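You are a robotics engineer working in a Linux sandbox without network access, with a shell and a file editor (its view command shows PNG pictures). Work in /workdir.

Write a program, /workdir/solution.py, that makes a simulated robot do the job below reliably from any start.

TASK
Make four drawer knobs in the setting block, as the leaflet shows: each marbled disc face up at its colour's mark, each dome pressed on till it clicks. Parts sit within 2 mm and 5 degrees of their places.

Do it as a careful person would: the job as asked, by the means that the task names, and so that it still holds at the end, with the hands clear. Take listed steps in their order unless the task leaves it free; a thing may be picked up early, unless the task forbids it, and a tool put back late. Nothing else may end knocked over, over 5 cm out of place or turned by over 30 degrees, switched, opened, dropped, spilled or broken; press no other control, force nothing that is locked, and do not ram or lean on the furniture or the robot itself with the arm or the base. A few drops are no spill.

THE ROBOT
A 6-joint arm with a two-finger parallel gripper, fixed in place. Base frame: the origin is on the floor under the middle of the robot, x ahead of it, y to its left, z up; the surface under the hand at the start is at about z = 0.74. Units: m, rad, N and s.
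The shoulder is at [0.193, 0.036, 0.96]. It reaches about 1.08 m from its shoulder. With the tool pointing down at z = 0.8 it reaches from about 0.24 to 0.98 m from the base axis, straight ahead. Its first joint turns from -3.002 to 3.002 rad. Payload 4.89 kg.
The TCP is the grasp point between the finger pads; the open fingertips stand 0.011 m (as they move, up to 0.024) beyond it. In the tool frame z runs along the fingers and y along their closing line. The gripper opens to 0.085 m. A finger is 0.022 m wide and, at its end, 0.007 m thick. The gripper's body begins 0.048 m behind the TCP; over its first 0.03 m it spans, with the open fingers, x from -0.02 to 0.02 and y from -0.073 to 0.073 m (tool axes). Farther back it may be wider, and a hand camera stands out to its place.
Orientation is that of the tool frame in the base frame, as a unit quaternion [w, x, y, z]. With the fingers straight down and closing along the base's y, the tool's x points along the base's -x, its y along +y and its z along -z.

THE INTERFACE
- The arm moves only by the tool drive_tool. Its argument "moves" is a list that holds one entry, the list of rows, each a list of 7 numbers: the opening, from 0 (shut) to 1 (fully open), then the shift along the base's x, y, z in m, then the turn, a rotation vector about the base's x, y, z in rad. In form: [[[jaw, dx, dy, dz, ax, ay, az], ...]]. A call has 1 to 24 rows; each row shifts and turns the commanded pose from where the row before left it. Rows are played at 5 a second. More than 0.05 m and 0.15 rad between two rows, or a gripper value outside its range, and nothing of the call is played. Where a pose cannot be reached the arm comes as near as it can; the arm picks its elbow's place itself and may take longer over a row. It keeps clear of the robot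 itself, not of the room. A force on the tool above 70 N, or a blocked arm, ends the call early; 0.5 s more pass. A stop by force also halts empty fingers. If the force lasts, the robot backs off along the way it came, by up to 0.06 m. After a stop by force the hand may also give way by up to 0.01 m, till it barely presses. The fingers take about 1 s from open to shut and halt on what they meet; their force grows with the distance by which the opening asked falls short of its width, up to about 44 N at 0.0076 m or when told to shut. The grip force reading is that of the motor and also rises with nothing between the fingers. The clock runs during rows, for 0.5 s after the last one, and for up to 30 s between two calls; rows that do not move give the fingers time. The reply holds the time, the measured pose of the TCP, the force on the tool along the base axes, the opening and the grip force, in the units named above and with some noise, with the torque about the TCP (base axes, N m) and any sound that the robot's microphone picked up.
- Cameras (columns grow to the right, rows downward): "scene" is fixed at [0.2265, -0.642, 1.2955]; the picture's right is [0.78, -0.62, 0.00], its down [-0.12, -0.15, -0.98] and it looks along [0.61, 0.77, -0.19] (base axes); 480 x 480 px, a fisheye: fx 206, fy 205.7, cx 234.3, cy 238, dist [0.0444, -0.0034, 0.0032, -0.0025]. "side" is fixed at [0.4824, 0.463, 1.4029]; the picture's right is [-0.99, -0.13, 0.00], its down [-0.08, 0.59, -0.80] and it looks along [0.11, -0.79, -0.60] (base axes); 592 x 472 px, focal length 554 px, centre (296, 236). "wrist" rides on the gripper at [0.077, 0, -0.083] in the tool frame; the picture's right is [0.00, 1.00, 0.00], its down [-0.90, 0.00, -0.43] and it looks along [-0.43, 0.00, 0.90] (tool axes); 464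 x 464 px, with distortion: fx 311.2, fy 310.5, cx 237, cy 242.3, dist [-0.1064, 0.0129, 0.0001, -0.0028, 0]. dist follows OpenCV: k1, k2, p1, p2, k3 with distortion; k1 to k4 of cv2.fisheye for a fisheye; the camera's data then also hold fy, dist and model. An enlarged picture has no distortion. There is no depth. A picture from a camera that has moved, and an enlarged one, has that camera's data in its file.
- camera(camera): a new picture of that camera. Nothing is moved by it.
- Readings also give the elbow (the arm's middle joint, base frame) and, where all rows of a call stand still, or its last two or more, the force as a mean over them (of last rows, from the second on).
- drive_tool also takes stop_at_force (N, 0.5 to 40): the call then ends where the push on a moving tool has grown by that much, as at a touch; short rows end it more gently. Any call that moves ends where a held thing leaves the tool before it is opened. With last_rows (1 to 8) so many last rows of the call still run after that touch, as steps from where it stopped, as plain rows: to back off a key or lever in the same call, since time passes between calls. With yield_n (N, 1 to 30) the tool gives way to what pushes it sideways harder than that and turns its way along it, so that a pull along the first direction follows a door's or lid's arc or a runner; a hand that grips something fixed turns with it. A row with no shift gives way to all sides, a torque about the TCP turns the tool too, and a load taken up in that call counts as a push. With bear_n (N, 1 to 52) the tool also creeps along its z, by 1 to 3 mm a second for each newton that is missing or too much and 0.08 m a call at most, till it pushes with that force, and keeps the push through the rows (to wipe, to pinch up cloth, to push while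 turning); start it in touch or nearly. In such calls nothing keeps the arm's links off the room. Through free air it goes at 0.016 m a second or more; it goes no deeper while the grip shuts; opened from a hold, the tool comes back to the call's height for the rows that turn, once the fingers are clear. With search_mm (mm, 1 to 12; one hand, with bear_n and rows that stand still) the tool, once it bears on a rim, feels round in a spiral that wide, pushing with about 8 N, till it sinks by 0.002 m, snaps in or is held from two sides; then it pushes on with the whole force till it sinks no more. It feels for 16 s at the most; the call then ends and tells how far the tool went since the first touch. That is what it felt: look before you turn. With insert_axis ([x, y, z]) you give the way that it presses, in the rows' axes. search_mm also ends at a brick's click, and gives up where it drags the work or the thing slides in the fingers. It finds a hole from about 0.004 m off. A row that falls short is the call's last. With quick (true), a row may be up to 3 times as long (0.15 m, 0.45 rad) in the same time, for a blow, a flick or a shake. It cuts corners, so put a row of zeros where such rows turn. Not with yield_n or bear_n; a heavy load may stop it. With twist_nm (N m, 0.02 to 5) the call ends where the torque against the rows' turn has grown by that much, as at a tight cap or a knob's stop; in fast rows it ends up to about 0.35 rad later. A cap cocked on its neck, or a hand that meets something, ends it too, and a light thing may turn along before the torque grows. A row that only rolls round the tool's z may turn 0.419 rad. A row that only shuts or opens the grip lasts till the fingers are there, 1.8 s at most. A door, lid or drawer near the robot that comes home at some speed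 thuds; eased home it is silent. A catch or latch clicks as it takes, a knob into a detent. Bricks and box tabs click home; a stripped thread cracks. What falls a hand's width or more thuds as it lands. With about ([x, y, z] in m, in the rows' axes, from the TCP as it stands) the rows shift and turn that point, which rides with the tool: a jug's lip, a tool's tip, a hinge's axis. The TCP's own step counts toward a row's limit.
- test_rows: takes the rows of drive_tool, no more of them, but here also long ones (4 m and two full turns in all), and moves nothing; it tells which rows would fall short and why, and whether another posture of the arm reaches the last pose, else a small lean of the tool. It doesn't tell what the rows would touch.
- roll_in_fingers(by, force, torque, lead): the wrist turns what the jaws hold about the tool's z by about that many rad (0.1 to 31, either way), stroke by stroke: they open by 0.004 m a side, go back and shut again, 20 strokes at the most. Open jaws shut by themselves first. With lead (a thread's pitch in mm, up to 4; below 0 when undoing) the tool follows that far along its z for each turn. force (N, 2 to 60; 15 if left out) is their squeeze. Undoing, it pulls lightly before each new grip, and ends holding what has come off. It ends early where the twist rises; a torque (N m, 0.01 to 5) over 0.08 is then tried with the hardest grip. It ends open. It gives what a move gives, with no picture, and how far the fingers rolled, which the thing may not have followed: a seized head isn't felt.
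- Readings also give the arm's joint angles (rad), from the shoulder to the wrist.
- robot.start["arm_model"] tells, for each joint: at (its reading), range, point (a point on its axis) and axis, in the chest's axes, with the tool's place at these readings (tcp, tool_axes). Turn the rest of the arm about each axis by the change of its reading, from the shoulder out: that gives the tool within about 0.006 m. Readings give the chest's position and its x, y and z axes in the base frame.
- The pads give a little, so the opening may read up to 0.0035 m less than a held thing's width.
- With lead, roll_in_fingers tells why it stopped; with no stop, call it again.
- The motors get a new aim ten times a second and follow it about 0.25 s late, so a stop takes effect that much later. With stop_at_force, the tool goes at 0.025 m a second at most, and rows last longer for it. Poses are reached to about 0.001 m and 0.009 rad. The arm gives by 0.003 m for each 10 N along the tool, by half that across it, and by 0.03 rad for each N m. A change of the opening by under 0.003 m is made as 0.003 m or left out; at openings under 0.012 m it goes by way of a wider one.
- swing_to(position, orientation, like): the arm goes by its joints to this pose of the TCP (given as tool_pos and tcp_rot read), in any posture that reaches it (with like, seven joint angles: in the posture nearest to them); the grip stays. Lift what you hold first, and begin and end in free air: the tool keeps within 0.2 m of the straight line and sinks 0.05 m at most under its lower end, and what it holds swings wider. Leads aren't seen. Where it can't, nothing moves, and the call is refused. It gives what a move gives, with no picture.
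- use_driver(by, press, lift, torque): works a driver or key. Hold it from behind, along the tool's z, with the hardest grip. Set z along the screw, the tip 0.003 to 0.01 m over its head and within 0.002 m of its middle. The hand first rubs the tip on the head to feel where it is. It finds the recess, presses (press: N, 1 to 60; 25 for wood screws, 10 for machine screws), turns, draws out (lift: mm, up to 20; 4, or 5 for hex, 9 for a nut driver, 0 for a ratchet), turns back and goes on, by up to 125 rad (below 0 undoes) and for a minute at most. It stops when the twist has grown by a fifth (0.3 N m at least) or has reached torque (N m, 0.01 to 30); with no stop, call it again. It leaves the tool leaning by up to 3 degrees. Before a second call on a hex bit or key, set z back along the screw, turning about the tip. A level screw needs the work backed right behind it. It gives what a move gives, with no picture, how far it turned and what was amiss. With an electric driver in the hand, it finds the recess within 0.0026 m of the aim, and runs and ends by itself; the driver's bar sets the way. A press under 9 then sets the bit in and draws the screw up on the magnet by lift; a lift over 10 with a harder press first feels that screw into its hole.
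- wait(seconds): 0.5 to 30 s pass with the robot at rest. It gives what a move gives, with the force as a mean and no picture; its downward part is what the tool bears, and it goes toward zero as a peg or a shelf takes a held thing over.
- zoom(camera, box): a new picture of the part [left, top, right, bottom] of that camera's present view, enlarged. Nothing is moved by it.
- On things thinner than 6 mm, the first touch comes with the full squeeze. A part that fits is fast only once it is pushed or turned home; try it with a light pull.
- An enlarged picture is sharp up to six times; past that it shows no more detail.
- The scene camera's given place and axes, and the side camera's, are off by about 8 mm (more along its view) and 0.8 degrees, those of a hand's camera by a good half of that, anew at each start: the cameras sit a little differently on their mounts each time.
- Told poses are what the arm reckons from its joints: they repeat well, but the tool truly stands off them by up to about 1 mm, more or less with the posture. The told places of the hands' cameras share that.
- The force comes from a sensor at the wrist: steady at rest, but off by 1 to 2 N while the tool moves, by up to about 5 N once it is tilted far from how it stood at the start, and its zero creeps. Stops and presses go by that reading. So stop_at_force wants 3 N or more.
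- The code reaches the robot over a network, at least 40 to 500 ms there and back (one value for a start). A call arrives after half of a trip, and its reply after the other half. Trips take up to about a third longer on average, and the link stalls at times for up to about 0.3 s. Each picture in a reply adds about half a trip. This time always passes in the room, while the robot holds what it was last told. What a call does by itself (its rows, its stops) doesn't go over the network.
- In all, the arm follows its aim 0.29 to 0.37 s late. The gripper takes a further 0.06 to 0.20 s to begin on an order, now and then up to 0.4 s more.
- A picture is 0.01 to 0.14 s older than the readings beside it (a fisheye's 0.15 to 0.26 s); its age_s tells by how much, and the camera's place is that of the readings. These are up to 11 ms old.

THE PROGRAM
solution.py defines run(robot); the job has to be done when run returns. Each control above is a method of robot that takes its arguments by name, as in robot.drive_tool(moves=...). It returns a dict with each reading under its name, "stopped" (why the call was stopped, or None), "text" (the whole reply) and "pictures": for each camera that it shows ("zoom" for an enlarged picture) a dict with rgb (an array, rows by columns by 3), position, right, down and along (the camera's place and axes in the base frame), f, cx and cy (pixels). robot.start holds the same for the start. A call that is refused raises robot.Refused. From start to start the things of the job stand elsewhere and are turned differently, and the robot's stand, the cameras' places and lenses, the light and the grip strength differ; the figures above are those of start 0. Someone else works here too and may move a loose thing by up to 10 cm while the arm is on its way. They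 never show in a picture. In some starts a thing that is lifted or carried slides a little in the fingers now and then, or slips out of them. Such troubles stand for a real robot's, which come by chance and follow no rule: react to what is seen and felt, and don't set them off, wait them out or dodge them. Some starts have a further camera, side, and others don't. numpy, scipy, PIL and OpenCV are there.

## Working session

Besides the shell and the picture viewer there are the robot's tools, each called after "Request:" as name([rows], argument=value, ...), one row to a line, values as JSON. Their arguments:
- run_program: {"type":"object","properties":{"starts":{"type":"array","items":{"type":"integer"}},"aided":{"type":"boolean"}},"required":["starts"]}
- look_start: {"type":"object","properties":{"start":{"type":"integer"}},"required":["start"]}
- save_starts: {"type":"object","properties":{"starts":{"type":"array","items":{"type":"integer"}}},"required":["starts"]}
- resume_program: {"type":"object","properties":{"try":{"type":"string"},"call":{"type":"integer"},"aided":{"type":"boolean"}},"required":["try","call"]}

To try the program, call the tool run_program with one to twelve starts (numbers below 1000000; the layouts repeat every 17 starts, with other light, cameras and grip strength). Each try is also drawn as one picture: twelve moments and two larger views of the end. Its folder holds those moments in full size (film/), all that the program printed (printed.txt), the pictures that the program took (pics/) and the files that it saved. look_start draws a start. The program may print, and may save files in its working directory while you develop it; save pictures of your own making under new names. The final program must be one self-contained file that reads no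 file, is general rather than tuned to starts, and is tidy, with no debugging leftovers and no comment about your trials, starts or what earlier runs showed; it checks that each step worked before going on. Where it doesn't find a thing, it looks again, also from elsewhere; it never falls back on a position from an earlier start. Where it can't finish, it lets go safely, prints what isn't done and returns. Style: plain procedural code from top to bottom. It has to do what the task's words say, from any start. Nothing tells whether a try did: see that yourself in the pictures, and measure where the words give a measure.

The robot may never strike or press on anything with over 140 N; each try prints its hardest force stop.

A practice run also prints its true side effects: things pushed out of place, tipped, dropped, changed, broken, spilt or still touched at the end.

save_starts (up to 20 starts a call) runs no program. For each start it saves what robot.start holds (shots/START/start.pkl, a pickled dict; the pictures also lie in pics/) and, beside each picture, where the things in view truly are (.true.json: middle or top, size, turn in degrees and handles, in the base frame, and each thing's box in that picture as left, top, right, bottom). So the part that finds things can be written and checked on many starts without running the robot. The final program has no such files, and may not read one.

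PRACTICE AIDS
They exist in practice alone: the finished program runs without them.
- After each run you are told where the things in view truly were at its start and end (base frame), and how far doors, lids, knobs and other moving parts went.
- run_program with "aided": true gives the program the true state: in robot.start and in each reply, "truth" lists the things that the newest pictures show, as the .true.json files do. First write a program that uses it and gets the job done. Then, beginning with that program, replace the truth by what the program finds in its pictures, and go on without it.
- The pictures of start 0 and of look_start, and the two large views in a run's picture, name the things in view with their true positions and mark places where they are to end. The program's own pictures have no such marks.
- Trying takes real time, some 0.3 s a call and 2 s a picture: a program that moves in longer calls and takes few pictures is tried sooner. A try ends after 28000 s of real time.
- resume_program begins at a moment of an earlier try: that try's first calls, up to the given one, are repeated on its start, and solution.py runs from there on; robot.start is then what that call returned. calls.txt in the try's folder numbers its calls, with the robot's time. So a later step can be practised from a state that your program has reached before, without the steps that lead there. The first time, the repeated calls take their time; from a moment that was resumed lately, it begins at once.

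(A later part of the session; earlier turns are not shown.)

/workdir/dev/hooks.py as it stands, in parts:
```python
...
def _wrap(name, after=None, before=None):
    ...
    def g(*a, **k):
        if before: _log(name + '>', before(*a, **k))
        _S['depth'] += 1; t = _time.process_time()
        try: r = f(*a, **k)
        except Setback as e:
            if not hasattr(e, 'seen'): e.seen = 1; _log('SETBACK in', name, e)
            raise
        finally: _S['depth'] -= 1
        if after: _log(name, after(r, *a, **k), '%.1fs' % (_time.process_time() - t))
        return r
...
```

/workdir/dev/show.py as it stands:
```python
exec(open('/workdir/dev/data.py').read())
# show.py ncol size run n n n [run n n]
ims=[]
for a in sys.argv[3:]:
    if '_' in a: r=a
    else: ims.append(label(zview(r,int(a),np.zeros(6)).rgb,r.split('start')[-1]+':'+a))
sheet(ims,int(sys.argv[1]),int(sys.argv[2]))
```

```bash
cd /workdir && grep -v "drv\|trim\|disc_face" runs/010_start0/log.txt | cut -c1-220 | head -120
```

```text
c3   fit_level [0] [609.6, -296.7, 772.0] yaw -99.1 0.66 0.2s
c6   fit_level [1] [603.4, -297.0, 772.0] yaw -98.3 0.83 0.2s
c18   fit_level [2] [612.3, -297.0, 765.2] yaw -98.4 0.97 0.3s
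c18   fit_level [3] [614.3, -298.1, 765.0] yaw -98.6 0.97 0.3s
c18   fit_level [4] [617.2, -299.5, 766.8] yaw -98.5 0.97 0.3s
c18   fit_level [5] [614.3, -300.3, 765.3] yaw -98.4 0.98 0.3s
c18  calibrate [-1.4, -0.1, -7.0, -9.7, -3.6, 3.0][612.1, -299.5, 772.6] yaw -98.7('teal', 'purple', 'pink', 'gold') 1.7s
c36   fit_level [6, 7, 8] [769.9, -375.2, 740.6] yaw -124.2 0.67 1.4s
c36   fit_level [9, 10, 11, 6, 7, 8] [405.7, -488.6, 740.6] yaw 53.9 0.65 1.5s
c36   fit_level [9, 10, 11, 6, 7, 8] [795.3, -95.4, 740.6] yaw 44.6 0.57 0.8s
c36  map_work {'domes': '[405.7, -488.6, 740.6] yaw 233.9', 'rack': '[795.3, -95.4, 740.6] yaw 224.6'}[769.9, -375.2, 740.6] yaw -124.2 4.1s
c36  fit_one> blank
c36   look_over> blank[795.3, -95.4, 740.6]
c42    fit_level [12, 13] [793.6, -96.4, 740.6] yaw 224.5 0.85 0.4s
c42    fit_level [12, 13] [793.3, -95.8, 740.6] yaw 224.6 0.78 0.1s
c42    spot_parts [12, 13] blank 842,-102,766 t1 0.92 | 799,-146,766 t7 0.92 | 887,-57,767 t3 0.90 | 755,-190,766 t13 0.84 | 791,-42,749 t47 0.47 1.0s
c42    spot_parts [12, 13] disc 746,-89,762 t1 0.89 | 705,-130,761 t1 0.82 | 828,-8,761 t6 0.82 | 888,-58,765 t2 0.80 | 753,-190,781 t12 0.76 | 843,-102,780 t8 0.76 | 797,-146,781 t5 0.76 1.2s
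c48    fit_part [14, 15] blank [798.1, -145.6, 765.7] tilt 0.4 dir 122 0.92 TRUTH err [0.1, -0.6, -0.3] tilt 0 hover -12.6 1.2s
c48   inspect ('[798.1, -145.6, 765.7] tilt 0.0 dir 0', 0) 1.3s
c48    reach_for> [0.79813, -0.1456, 0.76573, 0.0, 0.0, 1.0]
c50    reach_for [798.1, -145.6, 796.4] turn 1 lean [0. 0.] grip [0.0, 0.0, 30.6] tilt 180.0 dir 0 seatable True 1.0s
c51    fit_part [16] blank [797.8, -145.4, 765.7] tilt 0.0 dir 0 0.98 TRUTH err [-0.2, -0.4, -0.3] tilt 0 hover -12.6 0.4s
c59   pick_up gap 0.0384 1.4s
c62    fit_level [17] [626.0, -207.6, 772.6] yaw -98.7 0.95 0.1s
c63     fit_part [18] blank [-0.4, -0.2, 30.3] tilt 180.0 dir 0 0.97 0.2s
c63     fit_part [18] blank [0.0, -0.2, 29.8] tilt 179.8 dir 180 0.98 0.3s
c63    look_at_grip None turn -9 lean [-0.  0.] TRUTH err [0.0, -1.0, -0.2] tilt 1 est tilt 0.2 0.6s
c67    lower_into got 14.4 of 14.5 off [-0.2, -0.3] 0.0s
c72   fit_part [19] blank [625.7, -207.9, 774.8] tilt 0.0 dir 0 0.97 TRUTH err [0.7, 0.1, -0.2] tilt 0 hover -14.5 0.4s
c72  fit_one DONE ('blank', 0) t=111.8 6.6s
c72  fit_one> blank
c72   look_over> blank[793.3, -95.8, 740.6]
c79    fit_level [20, 21] [793.8, -96.4, 740.6] yaw 224.5 0.87 0.3s
c79    fit_level [20, 21] [793.4, -95.8, 740.6] yaw 224.6 0.82 0.1s
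c79    spot_parts [20, 21] blank 845,-102,765 t7 0.90 | 887,-57,766 t4 0.88 | 754,-197,766 t49 0.75 | 794,-43,748 t56 0.51 1.0s
c79    spot_parts [20, 21] disc 746,-89,761 t2 0.88 | 705,-130,761 t6 0.81 | 828,-7,762 t4 0.80 | 890,-57,762 t8 0.78 | 753,-189,781 t7 0.77 | 842,-102,782 t8 0.74 | 788,-48,761 t14 0.69 1.2s
c85    fit_part [22, 23] blank [842.5, -101.4, 766.1] tilt 0.1 dir -105 0.91 TRUTH err [0.5, -0.4, 0.1] tilt 0 hover -12.2 1.4s
c85   inspect ('[842.5, -101.4, 766.1] tilt 0.0 dir 0', 1) 1.4s
c85    reach_for> [0.84249, -0.10143, 0.7661, 0.0, 0.0, 1.0]
c87    reach_for [842.5, -101.4, 796.7] turn -13 lean [-0.  0.] grip [0.0, 0.0, 30.6] tilt 180.0 dir 0 seatable True 1.1s
c88    fit_part [24] blank [842.1, -101.4, 766.1] tilt 0.0 dir 0 0.98 TRUTH err [0.1, -0.4, 0.1] tilt 0 hover -12.2 0.4s
c93   pick_up gap 0.0387 1.5s
c96    fit_level [25] [616.6, -268.5, 772.6] yaw -98.7 0.95 0.2s
c97     fit_part [26] blank [0.6, 0.2, 30.9] tilt 180.0 dir 0 0.96 0.2s
c97     fit_part [26] blank [-1.4, 0.2, 33.0] tilt 177.8 dir 180 0.96 0.3s
c97    look_at_grip None turn -14 lean [-0.  0.] TRUTH err [-0.3, 0.2, 0.9] tilt 0 est tilt 0.2 0.6s
c100    lower_into got 13.6 of 14.5 off [0.0, -0.2] 0.0s
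c105   fit_part [27] blank [617.2, -269.6, 774.8] tilt 0.0 dir 0 0.98 TRUTH err [0.2, -0.6, -0.2] tilt 0 hover -14.5 0.4s
c105  fit_one DONE ('blank', 1) t=172.0 6.7s
c105  fit_one> blank
c105   look_over> blank[793.4, -95.8, 740.6]
c112    fit_level [28, 29] [793.8, -96.3, 740.6] yaw 224.5 0.90 0.3s
c112    fit_level [28, 29] [793.5, -95.7, 740.6] yaw 224.6 0.86 0.1s
c112    spot_parts [28, 29] blank 754,-190,766 t6 0.86 | 889,-57,766 t11 0.88 | 791,-52,748 t39 0.48 | 690,-131,752 t62 0.42 | 831,10,749 t64 0.44 1.0s
c112    spot_parts [28, 29] disc 747,-89,762 t1 0.89 | 705,-130,761 t1 0.84 | 755,-189,769 t18 0.83 | 830,-7,760 t4 0.79 | 888,-58,768 t12 0.77 | 788,-48,761 t5 0.74 1.1s
c118    fit_part [30, 31] blank [887.2, -57.5, 766.2] tilt 0.5 dir -125 0.90 TRUTH err [0.2, -0.5, 0.2] tilt 0 hover -12.1 1.3s
c118   inspect ('[887.2, -57.5, 766.2] tilt 0.0 dir 0', 2) 1.3s
c118    reach_for> [0.88715, -0.0575, 0.76623, 0.0, 0.0, 1.0]
c120    reach_for [887.2, -57.5, 796.9] turn -6 lean [0. 0.] grip [0.0, 0.0, 30.6] tilt 180.0 dir 0 seatable True 1.0s
c121    fit_part [32] blank [887.1, -57.4, 766.2] tilt 0.0 dir 0 0.98 TRUTH err [0.1, -0.4, 0.2] tilt 0 hover -12.1 0.4s
c129   pick_up gap 0.0384 1.4s
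c132    fit_level [33] [607.2, -330.0, 772.6] yaw -98.7 0.96 0.2s
c133     fit_part [34] blank [2.6, 0.1, 30.8] tilt 180.0 dir 0 0.70 0.3s
c133     fit_part [34] blank [0.5, 0.2, 35.2] tilt 179.9 dir 180 0.97 0.2s
c133    look_at_grip None turn -8 lean [-0. -0.] TRUTH err [-0.1, 0.4, 0.6] tilt 0 est tilt 0.4 0.6s
c139    lower_into got 14.2 of 14.5 off [-0.1, -0.2] 0.0s
c144   fit_part [35] blank [607.6, -330.5, 774.8] tilt 0.0 dir 0 0.98 TRUTH err [0.6, -0.5, -0.2] tilt 0 hover -14.5 0.4s
c144  fit_one DONE ('blank', 2) t=240.8 6.5s
c144  fit_one> blank
c144   look_over> blank[793.5, -95.7, 740.6]
c151    fit_level [36, 37] [793.9, -96.2, 740.6] yaw 224.5 0.90 0.3s
c151    fit_level [36, 37] [793.3, -95.8, 740.6] yaw 224.6 0.89 0.1s
c151    spot_parts [36, 37] blank 754,-190,766 t4 0.88 | 793,-43,745 t42 0.52 | 828,6,749 t46 0.49 | 890,-56,749 t41 0.44 | 800,-147,759 t51 0.40 0.9s
c151    spot_parts [36, 37] disc 747,-90,761 t6 0.90 | 705,-130,761 t4 0.83 | 829,-8,761 t0 0.85 | 753,-190,782 t12 0.73 | 788,-48,762 t14 0.67 | 888,-49,757 t32 0.43 1.2s
c157    fit_part [38, 39] blank [753.2, -189.5, 766.0] tilt 0.1 dir 71 0.91 TRUTH err [0.2, -0.5, 0.0] tilt 0 hover -12.3 1.3s
c157   inspect ('[753.2, -189.5, 766.0] tilt 0.0 dir 0', 3) 1.3s
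c157    reach_for> [0.75323, -0.1895, 0.76603, 0.0, 0.0, 1.0]
c159    reach_for [753.2, -189.5, 796.7] turn -15 lean [0. 0.] grip [0.0, 0.0, 30.6] tilt 180.0 dir 0 seatable True 1.1s
c160    fit_part [40] blank [753.1, -189.3, 766.0] tilt 0.0 dir 0 0.97 TRUTH err [0.1, -0.3, 0.0] tilt 0 hover -12.3 0.4s
c168   pick_up gap 0.0387 1.5s
c171    fit_level [41] [597.8, -391.4, 772.6] yaw -98.7 0.96 0.2s
c172     fit_part [42] blank [0.1, 0.2, 30.9] tilt 180.0 dir 0 0.97 0.3s
c172     fit_part [42] blank [-1.8, 0.3, 32.7] tilt 178.5 dir 180 0.96 0.3s
c172    look_at_grip None turn -13 lean [-0. -0.] TRUTH err [-0.2, -0.4, 0.8] tilt 1 est tilt 0.3 0.6s
c175    lower_into got 14.1 of 14.5 off [0.3, -0.1] 0.0s
c180   fit_part [43] blank [598.6, -391.9, 774.8] tilt 0.0 dir 0 0.97 TRUTH err [0.6, 0.1, -0.2] tilt 0 hover -14.5 0.4s
c180  fit_one DONE ('blank', 3) t=304.4 6.6s
c180  fit_one> disc
c180   look_over> disc[793.3, -95.8, 740.6]
c187    fit_level [44, 45] [793.8, -96.6, 740.6] yaw 224.5 0.95 0.4s
c187    fit_level [44, 45] [793.6, -95.9, 740.6] yaw 224.6 0.92 0.1s
c187    spot_parts [44, 45] disc 747,-90,761 t5 0.86 | 875,-213,740 t57 0.78 | 707,-129,748 t11 0.72 | 788,-49,762 t5 0.72 | 829,-8,758 t35 0.69 | 888,-48,757 t32 0.48 | 745,-183,757 t13 0.44 1.1s
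c193    fit_part [46, 47] disc [746.5, -89.6, 760.0] tilt 0.7 dir -13 0.91 TRUTH err [0.5, -0.6, 0.0] tilt 0 hover -0.6 0.6s
c193   inspect ('[746.5, -89.6, 760.0] tilt 0.0 dir 0', 0) 0.7s
c193    reach_for> [0.74646, -0.08959, 0.76002, 0.0, 0.0, 1.0]
c195    reach_for [746.5, -89.6, 781.9] turn -13 lean [-0.  0.] grip [0.0, 0.0, 21.8] tilt 180.0 dir 0 seatable True 0.1s
c196    fit_part [48] disc [746.0, -89.4, 760.0] tilt 0.0 dir 0 0.94 TRUTH err [-0.0, -0.4, 0.0] tilt 0 hover -0.5 0.3s
c201   pick_up gap 0.0333 0.4s
c204    fit_part [49] blank [625.3, -207.6, 774.8] tilt 0.0 dir 0 0.97 TRUTH err [0.3, 0.4, -0.2] tilt 0 hover -33.5 0.4s
c205     fit_part [50] disc [0.2, -0.2, 21.7] tilt 180.0 dir 0 0.95 0.2s
c205     fit_part [50] disc [-4.0, -0.2, 25.5] tilt 176.0 dir 180 0.81 0.2s
c205    look_at_grip None turn -9 lean [ 0. -0.] TRUTH err [-0.6, -0.3, 0.7] tilt 0 est tilt 0.4 0.4s
c208    lower_into got 0.1 of 0.1 off [-0.3, -0.0] 0.0s
c217    fit_part [51] blank [626.0, -207.8, 774.8] tilt 0.0 dir 0 0.98 TRUTH err [1.0, 0.2, -0.2] tilt 0 hover -33.5 0.5s
c221    touch -1.1 0.0s
c222  fit_one DONE ('disc', 0) t=377.7 4.0s
c222  fit_one> disc
c222   look_over> disc[793.6, -95.9, 740.6]
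c229    fit_level [52, 53] [793.8, -96.6, 740.6] yaw 224.5 0.95 0.3s
c229    fit_level [52, 53] [793.3, -96.0, 740.6] yaw 224.6 0.92 0.1s
c229    spot_parts [52, 53] disc 705,-131,760 t5 0.79 | 787,-49,762 t5 0.71 | 828,-8,758 t20 0.68 | 897,-245,774 t50 0.60 | 746,-89,756 t38 0.53 | 887,-48,758 t31 0.50 | 743,-182,768 t14 0.46 1.2s
c235    fit_part [54, 55] disc [705.0, -130.3, 760.2] tilt 0.6 dir 71 0.88 TRUTH err [0.0, -0.3, 0.2] tilt 0 hover -0.4 0.8s
c235   inspect ('[705.0, -130.3, 760.2] tilt 0.0 dir 0', 2) 0.8s
c235    reach_for> [0.70503, -0.13034, 0.76023, 0.0, 0.0, 1.0]
c237    reach_for [705.0, -130.3, 782.1] turn -19 lean [0. 0.] grip [0.0, 0.0, 21.8] tilt 180.0 dir 0 seatable True 0.1s
c238    fit_part [56] disc [704.8, -130.3, 760.2] tilt 0.0 dir 0 0.94 TRUTH err [-0.2, -0.3, 0.2] tilt 0 hover -0.3 0.3s
c243   pick_up gap 0.0328 0.4s
c246    fit_part [57] blank [607.3, -330.7, 774.8] tilt 0.0 dir 0 0.98 TRUTH err [0.3, -0.7, -0.2] tilt 0 hover -33.5 0.4s
c247     fit_part [58] disc [-0.3, -0.2, 21.9] tilt 180.0 dir 0 0.94 0.2s
c247     fit_part [58] disc [0.1, -0.2, 21.4] tilt 179.0 dir 180 0.94 0.2s
```

View /workdir/runs/010_start0/film.png

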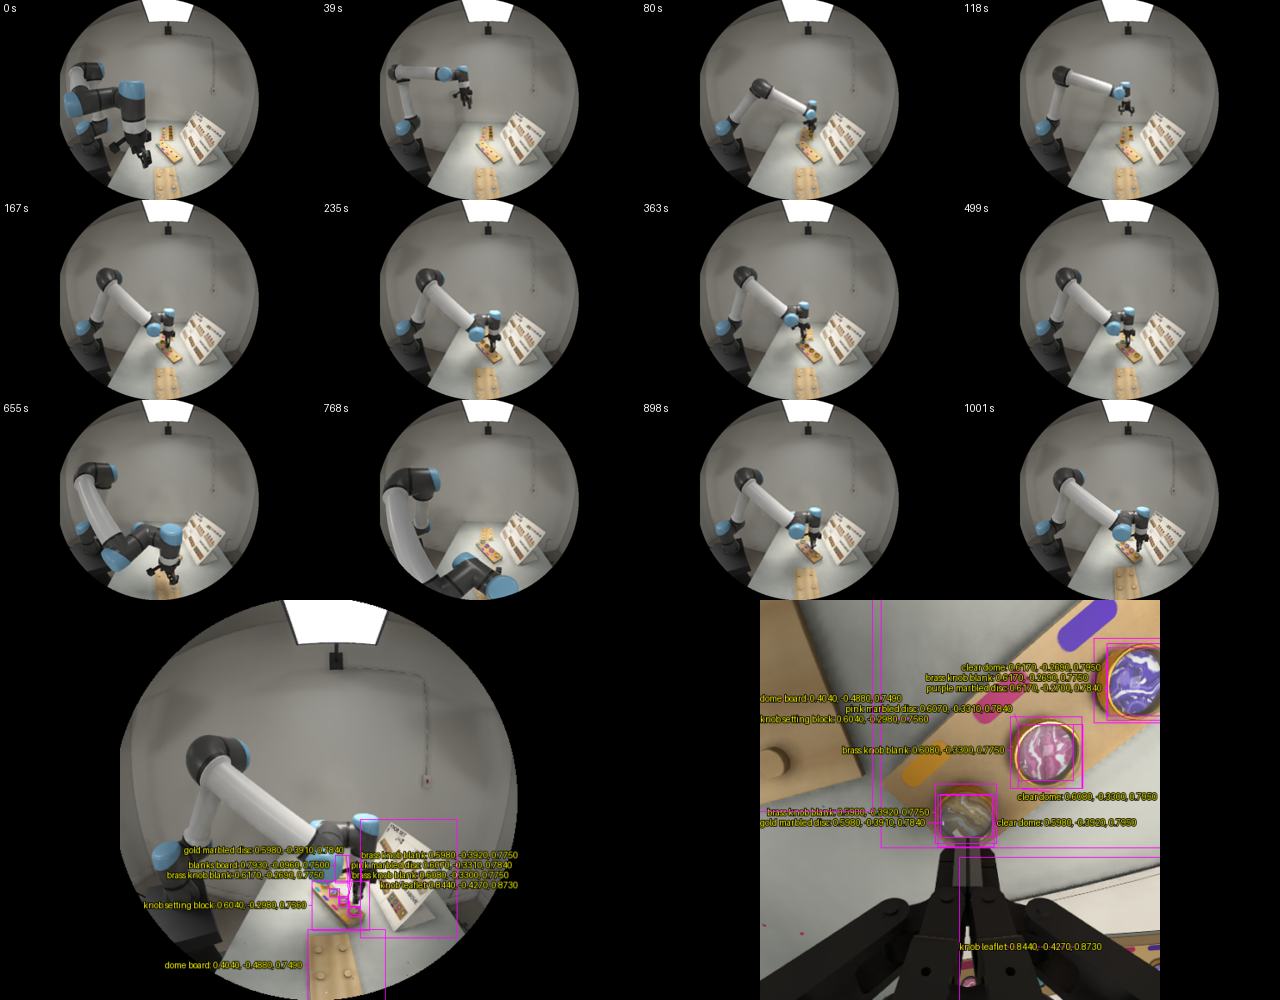

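```bash
cd /workdir && cat > dev/lg.sh <<'EOF'
#!/bin/bash
# lg.sh RUN from to [filter-out regex]
awk -v a=$2 -v b=$3 '{n=substr($1,2)+0; if (n>=a && n<=b) print}' /workdir/runs/$1/log.txt | grep -v "${4:-trim\|disc_face\|reach_for>}" | sed -E 's/ [0-9.]+s$//; s/  +/ /g; s/TRUTH err/T/; s/, /,/g' | cut -c1-${W:-200}
EOF
chmod +x dev/lg.sh
for s in 0 1 3 5 11 16; do echo "== $s"; grep "SETBACK\|DONE" runs/010_start$s/log.txt | sed -E 's/ +/ /g; s/fit_one DONE//; s/ t=.*//; s/SETBACK in//' | tr '\n' ';' | cut -c1-1800; echo; done
```

```text
== 0
c72  ('blank', 0);c105  ('blank', 1);c144  ('blank', 2);c180  ('blank', 3);c222  ('disc', 0);c264  ('disc', 2);c306  ('disc', 1);c319  reach_for there is no room to take a disc;c370  ('disc', 3);c421  ('dome', 0);c476  ('dome', 1);c525  ('dome', 2);c579  ('dome', 3);

== 1
c71  ('blank', 0);c104  ('blank', 1);c143  ('blank', 2);c169  travel the part slipped in the fingers;c249  seat the blank does not go in;c290  fit_one a blank is not in its hole;c327  ('blank', 3);c372  ('disc', 0);c417  ('disc', 1);c458  ('disc', 2);c497  ('disc', 3);c548  ('dome', 0);c723  fit_one the dome did not come to lie upright;c882  travel the part slipped in the fingers;c933  ('dome', 1);c960  seat there is no room at the setting block;c968  travel the part slipped in the fingers;c1021  ('dome', 2);c1073  ('dome', 3);

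== 3
c86  seat the blank does not go in;c124  fit_one a blank is not in its hole;c161  ('blank', 0);c200  ('blank', 1);c239  ('blank', 2);c275  ('blank', 3);c298  travel the part slipped in the fingers;c344  ('disc', 2);c386  ('disc', 3);c428  ('disc', 1);c483  views_round there is no room to look;c522  pick_up the disc is no longer where it was;c583  views_round there is no room to look;c619  reach_for there is no room to take a disc;c632  reach_for there is no room to take a disc;c645  reach_for there is no room to take a disc;c669  pick_up the disc was not gripped as planned;c683  reach_for there is no room to take a disc;c696  reach_for there is no room to take a disc;c721  reach_for there is no room to take a disc;c746  reach_for there is no room to take a disc;c759  reach_for there is no room to take a disc;c772  reach_for there is no room to take a disc;c786  travel the arm did not get where it was sent;c799  travel the arm did not get where it was sent;c814  travel the arm did not get where it was sent;c827  travel the arm did not get where it was sent;c887  fit_one no dome was found;c901  travel the arm did not get where it was sent;c914  travel the arm did not get where it was sent;c924  travel the arm did not get where it was sent;c937  travel the arm did not get where it was sent;c988  fit_one no dome was found;c1002  travel the arm did not get where it was sent;c1015  travel the arm did not get where it was sent;c1025  travel the arm did not get where it was sent;c1038  travel the arm did not get where it was sent;c1089  fit_one no dome was found;

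== 5
c71  ('blank', 0);c107  ('blank', 1);c143  ('blank', 2);c180  ('blank', 3);c225  ('disc', 0);c264  ('disc', 1);c308  ('disc', 2);c334  travel the part slipped in the fingers;c457  reach_for there is no room to take a disc;c554  reach_for there is no room to take a disc;c567  reach_for there is no room to take a disc;c649  travel the arm did not get where it was sent;c652  travel the arm did not get where it was sent;c664  reach_for there is no room to take a disc;c677  reach_for there is no room to take a disc;c690  reach_for there is no room to take a disc;c706  pick_up the disc is no longer where it was;c732  travel the part slipped in the fingers;c764  seat there is no room at the setting block;c786  check_disc the disc does not lie flat in its cup;c807  pick_up the fingers met something beside the disc;c937  ('dome', 0);c988  ('dome', 1);c1041  ('dome', 2);

== 11
c68  ('blank', 0);c107  ('blank', 1);c143  ('blank', 2);c210  ('blank', 3);c252  ('disc', 0);c300  ('disc', 1);c348  ('disc', 2);c390  ('disc', 3);c448  ('dome', 0);c503  ('dome', 1);c532  travel the part slipped in the fingers;c561  travel the part slipped in the fingers;c615  ('dome', 2);c665  ('dome', 3);

== 16
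c59  pick_up the part slipped in the fingers;c99  ('blank', 0);c138  ('blank', 1);c174  ('blank', 2);c208  ('blank', 3);c250  ('disc', 0);c298  ('disc', 1);c340  ('disc', 2);c353  reach_for there is no room to take a disc;c400  ('disc', 3);c413  travel the arm did not get where it was sent;c464  ('dome', 0);c477  travel the arm did not get where it was sent;c528  ('dome', 1);c541  travel the arm did not get where it was sent;c553  travel the arm did not get where it was sent;c565  travel the arm did not get where it was sent;c578  travel the arm did not get where it was sent;c593  reach_for there is no room to take a dome;c609  reach_for there is no room to take a dome;c625  reach_for there is no room to take a dome;c641  reach_for there is no room to take a dome;c657  reach_for there is no room to take a dome;c673  reach_for there is no room to take a dome;c689  reach_for there is no room to take a dome;c705  reach_for there is no room to take a dome;c721  reach_for there is no room to take a dome;c737  reach_for there is no room to take a dome;c753  reach_for there is no room to take a dome;c769  reach_for there is no room to take a dome;
```

```bash
cd /workdir && dev/lg.sh 010_start0 300 440 "trim\|reach_for>\|fit_level"
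```

```text
c301 fit_part [67] blank [617.4,-269.9,774.8] tilt 0.0 dir 0 0.98 T [0.4,-0.9,-0.2] tilt 0 hover -33.5
c301 disc_face {'gold': 0.0,'teal': 0.0,'purple': 0.87,'pink': 0.0} marb 1.78
c304 drv [617.2,-270.0,815.9] [0.8,-0.7,0.1] gap 0.0 
c305 drv [617.4,-270.1,809.8] [1.2,-0.2,0.4] gap 0.0 stopped in row 9: touch 
c305 touch -1.0
c306 fit_one DONE ('disc',1) t=521.9
c306 fit_one> disc
c306 look_over> disc[793.4,-96.0,740.6]
c313 spot_parts [68,69] disc 851,-243,742 t54 0.78 | 788,-49,761 t5 0.73 | 835,-8,747 t18 0.53 | 749,-92,745 t35 0.54 | 893,-242,773 t27 0.52 | 743,-185,762 t10 0.49 | 888,-49,758 t33 0.47
c319 fit_part [70,71] disc [856.3,-239.1,749.6] tilt 55.4 dir -35 0.60 T [69.3,-190.1,-10.4] tilt 0 hover -49.8
c319 disc_face {'gold': 0.0,'teal': 0.0,'purple': 0.0,'pink': 0.0} marb 0.86
c319 inspect ('[856.3,-239.1,749.6] tilt 55.4 dir -35',3)
c319 SETBACK in reach_for there is no room to take a disc
c320 fit_one> disc
c320 look_over> disc[856.3,-239.1,740.6]
c326 spot_parts [72,73] disc 829,-398,759 t13 0.44 | 888,-297,750 t15 0.46 | 842,-314,764 t12 0.45 | 897,-241,775 t24 0.41 | 926,-246,765 t27 0.41 | 746,-188,749 t22 0.39 | 874,-224,777 t12 0.38
c326 look_over> disc[793.4,-95.9,740.6]
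c332 spot_parts [74,75] disc 860,-224,747 t53 0.78 | 788,-49,760 t8 0.70 | 893,-249,773 t50 0.68 | 834,-8,748 t19 0.53 | 742,-185,761 t10 0.49 | 891,-46,754 t27 0.44
c338 fit_part [76,77] disc [787.8,-48.9,760.1] tilt 0.4 dir 74 0.83 T [0.8,0.1,0.1] tilt 0 hover -0.5
c338 disc_face {'gold': 0.62,'teal': 0.0,'purple': 0.0,'pink': 0.0} marb 1.80
c338 inspect ('[787.8,-48.9,760.1] tilt 0.0 dir 0',3)
c340 reach_for [787.8,-48.9,781.9] turn -16 lean [-0. 0.] grip [0.0,0.0,21.8] tilt 180.0 dir 0 seatable True
c341 fit_part [78] disc [787.4,-48.8,760.1] tilt 0.0 dir 0 0.94 T [0.4,0.2,0.1] tilt 0 hover -0.5
c343 drv [787.7,-48.5,800.7] [0.7,-0.7,0.3] gap 0.0408 
c344 drv [787.2,-49.4,781.4] [0.7,-0.4,0.5] gap 0.0408 
c349 pick_up gap 0.0323
c352 fit_part [79] blank [598.5,-391.9,774.8] tilt 0.0 dir 0 0.98 T [0.5,0.1,-0.2] tilt 0 hover -33.5
c353 fit_part [80] disc [0.0,-0.2,21.3] tilt 180.0 dir 0 0.96
c353 fit_part [80] disc [0.3,-0.2,20.9] tilt 179.5 dir 180 0.96
c353 look_at_grip None turn -14 lean [-0. 0.] T [-0.3,-0.7,0.6] tilt 1 est tilt 0.3
c355 drv [598.4,-391.6,818.2] [0.7,0.0,0.4] gap 0.0323 
c356 drv [598.5,-391.5,814.8] [0.5,-0.5,0.9] gap 0.0323 stopped in row 5: touch 
c356 lower_into got 0.1 of -0.3 off [-0.1,0.3]
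c365 fit_part [81] blank [598.4,-391.8,774.8] tilt 0.0 dir 0 0.95 T [0.4,0.2,-0.2] tilt 0 hover -33.5
c365 disc_face {'gold': 0.61,'teal': 0.0,'purple': 0.0,'pink': 0.0} marb 1.71
c368 drv [598.5,-392.2,815.6] [0.4,-0.6,0.1] gap 0.0 
c369 drv [598.7,-392.2,809.4] [0.7,-0.3,0.7] gap 0.0 stopped in row 9: touch 
c369 touch -1.4
c370 fit_one DONE ('disc',3) t=631.5
c370 fit_one> dome
c370 look_over> dome[405.7,-488.6,740.6]
c377 spot_parts [82,83] dome 466,-501,758 t12 0.83 | 443,-401,758 t2 0.72 | 403,-547,761 t7 0.73 | 315,-517,758 t14 0.66 | 547,-384,760 t66 0.40 | 513,-408,762 t88 0.38 | 444,-357,760 t87 0.33
c386 fit_part [84,85,86] dome [466.9,-501.7,753.7] tilt 177.0 dir -45 0.77 T [-0.1,-0.7,-3.3] tilt 0 hover -4.3
c386 fit_part [84,85,86] dome [466.8,-501.6,757.8] tilt 2.5 dir 139 0.76 T [-0.2,-0.6,0.8] tilt 0 hover -0.8
c386 inspect ('[466.8,-501.6,757.8] tilt 0.0 dir 0',0)
c388 reach_for [466.8,-501.6,778.2] turn -9 lean [0. 0.] grip [0.0,0.0,20.4] tilt 180.0 dir 0 seatable True
c389 fit_part [87] dome [466.4,-501.6,757.8] tilt 0.0 dir 0 0.87 T [-0.6,-0.6,0.8] tilt 0 hover -0.1
c391 drv [466.5,-502.1,796.5] [0.9,-0.6,0.4] gap 0.0419 
c392 drv [466.5,-501.5,778.5] [1.0,-0.9,0.7] gap 0.0419 
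c394 pick_up gap 0.0336
c397 fit_part [88] blank [625.8,-207.7,774.8] tilt 0.0 dir 0 0.98 T [0.8,0.3,-0.2] tilt 0 hover -33.5
c398 fit_part [89] dome [0.1,-0.7,20.7] tilt 180.0 dir 0 0.58
c398 fit_part [89] dome [1.6,-0.7,22.0] tilt 151.8 dir 0 0.57
c398 look_at_grip None turn -10 lean [0. 0.] T [-0.6,-0.1,1.3] tilt 1 est tilt 0.5
c400 drv [626.6,-207.3,823.1] [0.7,-0.3,-0.1] gap 0.0336 
c401 drv [626.5,-207.2,817.3] [0.9,-0.4,0.7] gap 0.0336 stopped in row 9: touch 
c401 lower_into got 3.3 of 3.8 off [0.2,0.0]
c406 fit_part [90] blank [626.3,-208.1,774.8] tilt 0.0 dir 0 0.74 T [0.3,-1.1,-0.2] tilt 0 hover -33.5
c409 drv [626.2,-208.5,832.9] [0.6,-0.3,0.6] gap 0.0 
c410 drv [626.3,-208.4,828.4] [0.7,-0.5,0.6] gap 0.0 stopped in row 8: touch 
c410 touch 1.0
c420 drv [627.1,-208.9,826.7] [-3.41,1.62,31.67] gap 0.0 snap
c421 fit_one DONE ('dome',0) t=722.6
c421 fit_one> dome
c421 look_over> dome[405.0,-487.9,740.6]
c428 spot_parts [91,92] dome 402,-548,762 t23 0.83 | 315,-518,757 t13 0.64 | 443,-401,764 t28 0.54 | 545,-384,766 t129 0.43 | 514,-407,760 t87 0.38 | 488,-391,763 t89 0.35 | 443,-357,762 t91 0.33
c437 fit_part [93,94,95] dome [401.2,-547.3,763.6] tilt 23.3 dir -142 0.86 T [0.2,-0.3,0.6] tilt 24 hover -0.0
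c437 fit_part [93,94,95] dome [402.4,-546.3,759.8] tilt 156.8 dir 43 0.72 T [1.4,0.7,-3.2] tilt 24 hover -2.5
c437 inspect ('[401.2,-547.3,763.6] tilt 23.3 dir -142',1)
c439 reach_for [397.7,-550.0,783.9] turn -84 lean [-0. 23.] grip [-4.0,0.0,20.4] tilt 180.0 dir 0 seatable True
c440 fit_part [96] dome [400.7,-546.9,763.6] tilt 23.3 dir -142 0.93 T [-0.3,0.1,0.6] tilt 24 hover -0.0
```

```bash
cd /workdir && W=170 dev/lg.sh 010_start1 143 292 "trim\|reach_for>\|disc_face\|spot_parts.*disc"
```

```text
c143 fit_part [35] blank [617.8,-282.7,774.0] tilt 0.0 dir 0 0.97 T [-0.2,-0.7,-1.0] tilt 0 hover -14.5
c143 fit_one DONE ('blank',2) t=219.2
c143 fit_one> blank
c143 look_over> blank[789.5,-90.7,739.8]
c150 fit_level [36,37] [789.8,-91.2,739.8] yaw 224.7 0.93
c150 fit_level [36,37] [789.4,-90.8,739.8] yaw 224.7 0.92
c150 spot_parts [36,37] blank 872,-129,753 t59 0.84 | 788,-38,744 t40 0.50 | 825,10,749 t44 0.46 | 744,-196,754 t51 0.37 | 878,-54,753 t23 0.34 | 831,-93,792 t17 0.24
c156 fit_part [38,39] blank [872.2,-129.2,753.2] tilt 59.7 dir -45 0.84 T [0.2,-1.2,-0.8] tilt 59 hover -1.9
c156 inspect ('[872.2,-129.2,753.2] tilt 59.7 dir -45',3)
c158 reach_for [882.0,-139.0,777.0] turn -35 lean [-0. 15.] grip [7.4,0.0,26.6] tilt 135.0 dir 180 seatable True
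c159 fit_part [40] blank [871.8,-128.8,753.2] tilt 59.7 dir -45 0.94 T [-0.2,-0.8,-0.8] tilt 59 hover -1.9
c161 drv [881.7,-138.0,795.1] [0.4,-0.2,0.3] gap 0.0473 
c162 drv [881.8,-139.2,777.1] [0.1,-0.6,0.2] gap 0.0473 
c167 pick_up gap 0.0381
c169 drv [882.4,-138.9,862.3] [0.2,-0.6,-0.4] gap 0.0 stopped in row 5: the held thing left the tool; the commanded pose is now the measured one 
c169 SETBACK in travel the part slipped in the fingers
c170 fit_one> blank
c170 look_over> blank[882.4,-138.9,739.8]
c177 fit_level [41,42] [790.4,-89.8,739.8] yaw 224.8 0.80
c177 fit_level [41,42] [789.8,-90.5,739.8] yaw 224.7 0.80
c177 spot_parts [41,42] blank 918,-167,744 t58 0.86 | 786,-37,745 t36 0.50 | 890,-248,784 t31 0.35 | 837,-319,761 t75 0.35 | 889,-63,757 t45 0.34 | 821,-289,781 t17 0.33 
c183 fit_part [43,44] blank [912.5,-168.7,756.0] tilt 179.7 dir -17 0.86 T [-0.5,-0.7,-1.0] tilt 180 hover -0.6
c183 inspect ('[912.5,-168.7,756.0] tilt 180.0 dir -180',3)
c185 reach_for [911.8,-164.4,766.8] turn -69 lean [ -0. -23.] grip [0.0,0.0,11.6] tilt 22.5 dir 0 seatable False
c186 fit_part [45] blank [913.1,-168.5,756.0] tilt 180.0 dir 0 0.87 T [0.1,-0.5,-1.0] tilt 180 hover -0.5
c188 drv [912.6,-164.0,785.3] [-0.1,0.1,1.0] gap 0.0473 
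c189 drv [912.7,-164.3,766.8] [0.9,-0.4,0.9] gap 0.0473 
c194 pick_up gap 0.0388
c194 put_down> 
c197 is_bare True [630.1,22.1,739.8]
c198 fit_part [47] blank [0.9,-0.5,11.5] tilt 22.5 dir 0 0.78
c198 fit_part [47] blank [0.5,-0.4,12.1] tilt 23.1 dir 0 0.81
c198 look_at_grip None turn -0 lean [ 0. -0.] T [-0.4,-0.4,-0.5] tilt 158 est tilt 157.5
c202 drv [640.9,22.3,764.0] [3.5,-0.5,-3.2] gap 0.0388 stopped in row 15: touch 
c204 put_down [629.8,21.8,761.1] tilt 86.5 dir -180turn -2 lean [ 0. 72.]
c211 fit_part [48,49] blank [640.0,17.7,754.0] tilt 58.5 dir 176 0.95 T [-0.0,-1.3,-0.0] tilt 59 hover -1.4
c211 inspect ('[640.0,17.7,754.0] tilt 58.5 dir 176',3)
c213 reach_for [622.9,19.0,774.5] turn -6 lean [ 0. -28.] grip [-5.2,0.0,26.2] tilt 150.0 dir 0 seatable True
c214 fit_part [50] blank [640.0,18.1,754.0] tilt 58.5 dir 176 0.97 T [-0.0,-0.9,-0.0] tilt 59 hover -1.4
c216 drv [622.8,19.2,792.1] [-1.6,0.0,1.0] gap 0.0473 
c217 drv [623.3,19.3,774.8] [-0.8,-0.6,0.5] gap 0.0473 
c220 pick_up gap 0.0384
c223 fit_level [51] [672.4,-255.2,771.8] yaw 27.0 0.97
c224 fit_part [52] blank [-5.8,-1.4,25.4] tilt 150.0 dir 0 0.64
c224 fit_part [52] blank [-8.6,-0.8,31.5] tilt 164.0 dir 0 0.96
c224 look_at_grip None turn -6 lean [ 0. 30.] T [-1.5,-0.7,-6.5] tilt 2 est tilt 14.3
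c226 drv [673.3,-253.9,823.4] [0.4,0.0,-0.7] gap 0.0384 
c229 drv [673.4,-254.8,814.3] [-0.1,0.2,0.0] gap 0.0384 stopped in row 12: touch 
c229 lower_into got 6.9 of 14.5 off [0.3,-0.1]
c233 fit_level [53] [672.4,-255.0,771.8] yaw 27.0 1.00
c234 fit_part [54] blank [-8.4,-0.6,31.5] tilt 164.0 dir 0 0.84
c234 fit_part [54] blank [-10.8,-0.5,34.4] tilt 149.8 dir 0 0.86
c234 look_at_grip None turn -7 lean [ 0. 16.] T [0.9,-1.5,-6.0] tilt 15 est tilt 0.3
c236 drv [673.0,-255.0,824.2] [0.6,-0.1,-0.3] gap 0.0384 
c240 drv [673.0,-255.2,814.1] [0.6,-1.1,0.4] gap 0.0384 stopped in row 12: touch 
c240 lower_into got 7.0 of 14.5 off [-0.2,-0.4]
c244 fit_level [55] [672.3,-254.9,771.8] yaw 27.0 0.99
c245 fit_part [56] blank [-8.2,-0.6,31.5] tilt 164.0 dir 0 0.83
c245 fit_part [56] blank [-5.5,-0.7,29.2] tilt 164.7 dir 0 0.93
c245 look_at_grip None turn -7 lean [-0. 16.] T [-0.2,-0.9,-6.5] tilt 14 est tilt 0.3
c247 drv [673.6,-255.1,823.9] [0.5,-0.5,-0.5] gap 0.0384 
c248 drv [673.4,-254.7,814.3] [0.4,-0.1,0.7] gap 0.0384 stopped in row 12: touch 
c248 lower_into got 6.8 of 14.5 off [0.1,0.2]
c249 SETBACK in seat the blank does not go in
c250 put_down> 
c253 is_bare False [590.1,-17.9,739.8]
c256 is_bare True [630.1,42.1,739.8]
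c257 fit_part [59] blank [-7.9,-0.9,31.5] tilt 164.0 dir 0 0.77
c257 fit_part [59] blank [-7.5,-0.9,31.5] tilt 166.3 dir 0 0.77
c257 look_at_grip None turn 0 lean [ 0. -0.] T [2.2,-0.8,-5.2] tilt 30 est tilt 16.0
c261 drv [631.0,42.5,783.9] [0.8,-0.8,0.9] gap 0.0384 stopped in row 19: touch 
c263 put_down [629.8,41.9,751.4] tilt 0.2 dir -83turn -14 lean [ 0. 16.]
c263 fit_one> blank
c266 fit_part [60] blank [681.6,-251.4,774.0] tilt 0.0 dir 0 0.08 T [63.6,30.6,-1.0] tilt 0 hover -14.5
c269 fit_level [61] [589.9,-298.4,771.8] yaw 27.0 0.96
c272 fit_level [62] [590.1,-297.9,771.8] yaw 27.0 0.99
c272 find_block_again [590.1,-297.9,771.8] yaw 27.0
c275 fit_part [63] blank [684.8,-263.7,774.0] tilt 0.0 dir 0 0.10 T [66.8,18.3,-1.0] tilt 0 hover -14.5
c278 fit_level [64] [590.2,-298.5,771.8] yaw 27.0 0.95
c281 fit_level [65] [589.9,-298.0,771.8] yaw 27.1 0.99
c281 find_block_again [589.9,-298.0,771.8] yaw 27.1
c284 fit_part [66] blank [681.1,-249.9,774.0] tilt 0.0 dir 0 0.07 T [63.1,32.1,-1.0] tilt 0 hover -14.5
c287 fit_level [67] [590.0,-298.4,771.8] yaw 27.0 0.95
c290 fit_level [68] [589.9,-297.7,771.8] yaw 27.0 0.99
c290 find_block_again [589.9,-297.7,771.8] yaw 27.0
c290 SETBACK in fit_one a blank is not in its hole
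c291 fit_one> blank
c291 look_over> blank[629.8,41.9,739.8]
```

```bash
cd /workdir && python dev/show.py 4 400 010_start0 68 69 70 71
```

```text
(no output)
```

View /workdir/my/m.png

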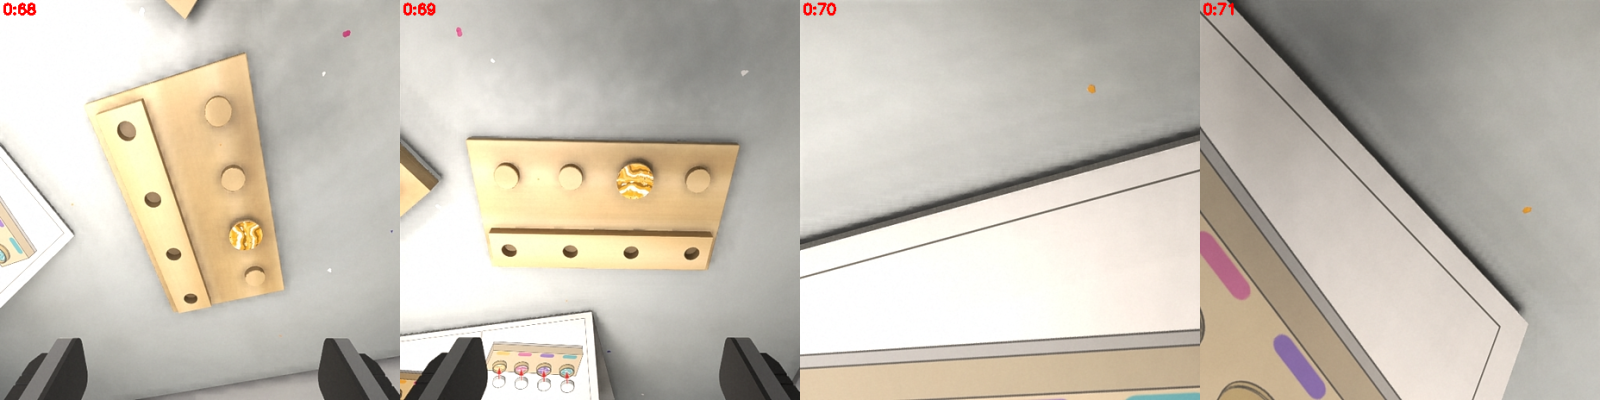

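```bash
cd /workdir && for s in 1 3 5 11 16; do echo == $s; grep -B4 "SETBACK.*slipped" runs/010_start$s/log.txt | grep -v "trim\|SETBACK" | sed -E 's/ [0-9.]+s$//; s/  +/ /g; s/TRUTH err/T/; s/, /,/g; s/; the commanded pose is now the measured one//' | cut -c1-150; done
```

```text
== 1
c162 drv [881.8,-139.2,777.1] [0.1,-0.6,0.2] gap 0.0473 
c167 pick_up gap 0.0381
c169 drv [882.4,-138.9,862.3] [0.2,-0.6,-0.4] gap 0.0 stopped in row 5: the held thing left the tool 
--
c880 fit_part [185] dome [-6.2,-0.5,20.2] tilt 127.5 dir 0 0.91
c880 fit_part [185] dome [-6.4,-0.5,20.9] tilt 123.3 dir 0 0.90
c880 look_at_grip None turn -0 lean [ 0. -0.] T [-0.6,-0.7,0.6] tilt 55 est tilt 52.7
c882 drv [642.2,20.8,843.6] [2.7,-0.6,-0.6] gap 0.0 stopped in row 11: the held thing left the tool thud
--
c966 fit_part [202] dome [-3.5,-0.5,21.2] tilt 165.0 dir 180 0.93
c966 fit_part [202] dome [-3.3,-0.5,21.1] tilt 165.0 dir 180 0.92
c966 look_at_grip None turn -0 lean [ 0. -0.] T [-0.5,-0.5,-0.3] tilt 15 est tilt 14.9
c968 drv [581.6,-14.5,846.2] [-1.1,-0.3,2.7] gap 0.0 stopped in row 7: the held thing left the tool thud
== 3
c294 drv [556.0,-531.5,781.4] [0.2,-0.4,0.3] gap 0.0413 
c296 pick_up gap 0.0329
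c298 drv [393.3,-489.6,900.3] [0.9,-0.2,0.0] gap 0.0 stopped in row 12: the held thing left the tool 
== 5
c327 drv [748.2,-75.3,781.3] [-0.2,0.4,-1.4] gap 0.0408 
c332 pick_up gap 0.0324
c334 drv [562.2,-344.6,876.8] [0.7,-0.4,-1.5] gap 0.0 stopped in row 17: the held thing left the tool 
--
c725 drv [271.0,-538.1,782.3] [1.4,-1.9,0.3] gap 0.0408 
c730 pick_up gap 0.0336
c732 drv [349.8,-501.5,847.2] [1.0,-1.1,-0.7] gap 0.0 stopped in row 8: the held thing left the tool 
== 11
c525 drv [422.6,-605.9,777.5] [0.9,-0.8,0.9] gap 0.042 
c530 pick_up gap 0.0337
c532 drv [531.6,-504.6,846.0] [0.7,-0.4,1.1] gap 0.0 stopped in row 10: the held thing left the tool 
--
c555 drv [505.9,-569.0,772.2] [-0.1,0.5,0.9] gap 0.042 
c559 pick_up gap 0.0337
c561 drv [580.8,-463.0,850.2] [0.1,-1.0,0.7] gap 0.0 stopped in row 10: the held thing left the tool 
== 16
c56 drv [607.2,516.2,814.9] [-0.2,-0.9,0.0] gap 0.0472 
c57 drv [607.7,516.3,797.0] [0.2,-0.3,0.4] gap 0.0472 
c59 drv [607.8,516.5,812.9] [-0.3,-0.3,0.0] gap 0.0 stopped in row 5: the held thing left the tool 
```

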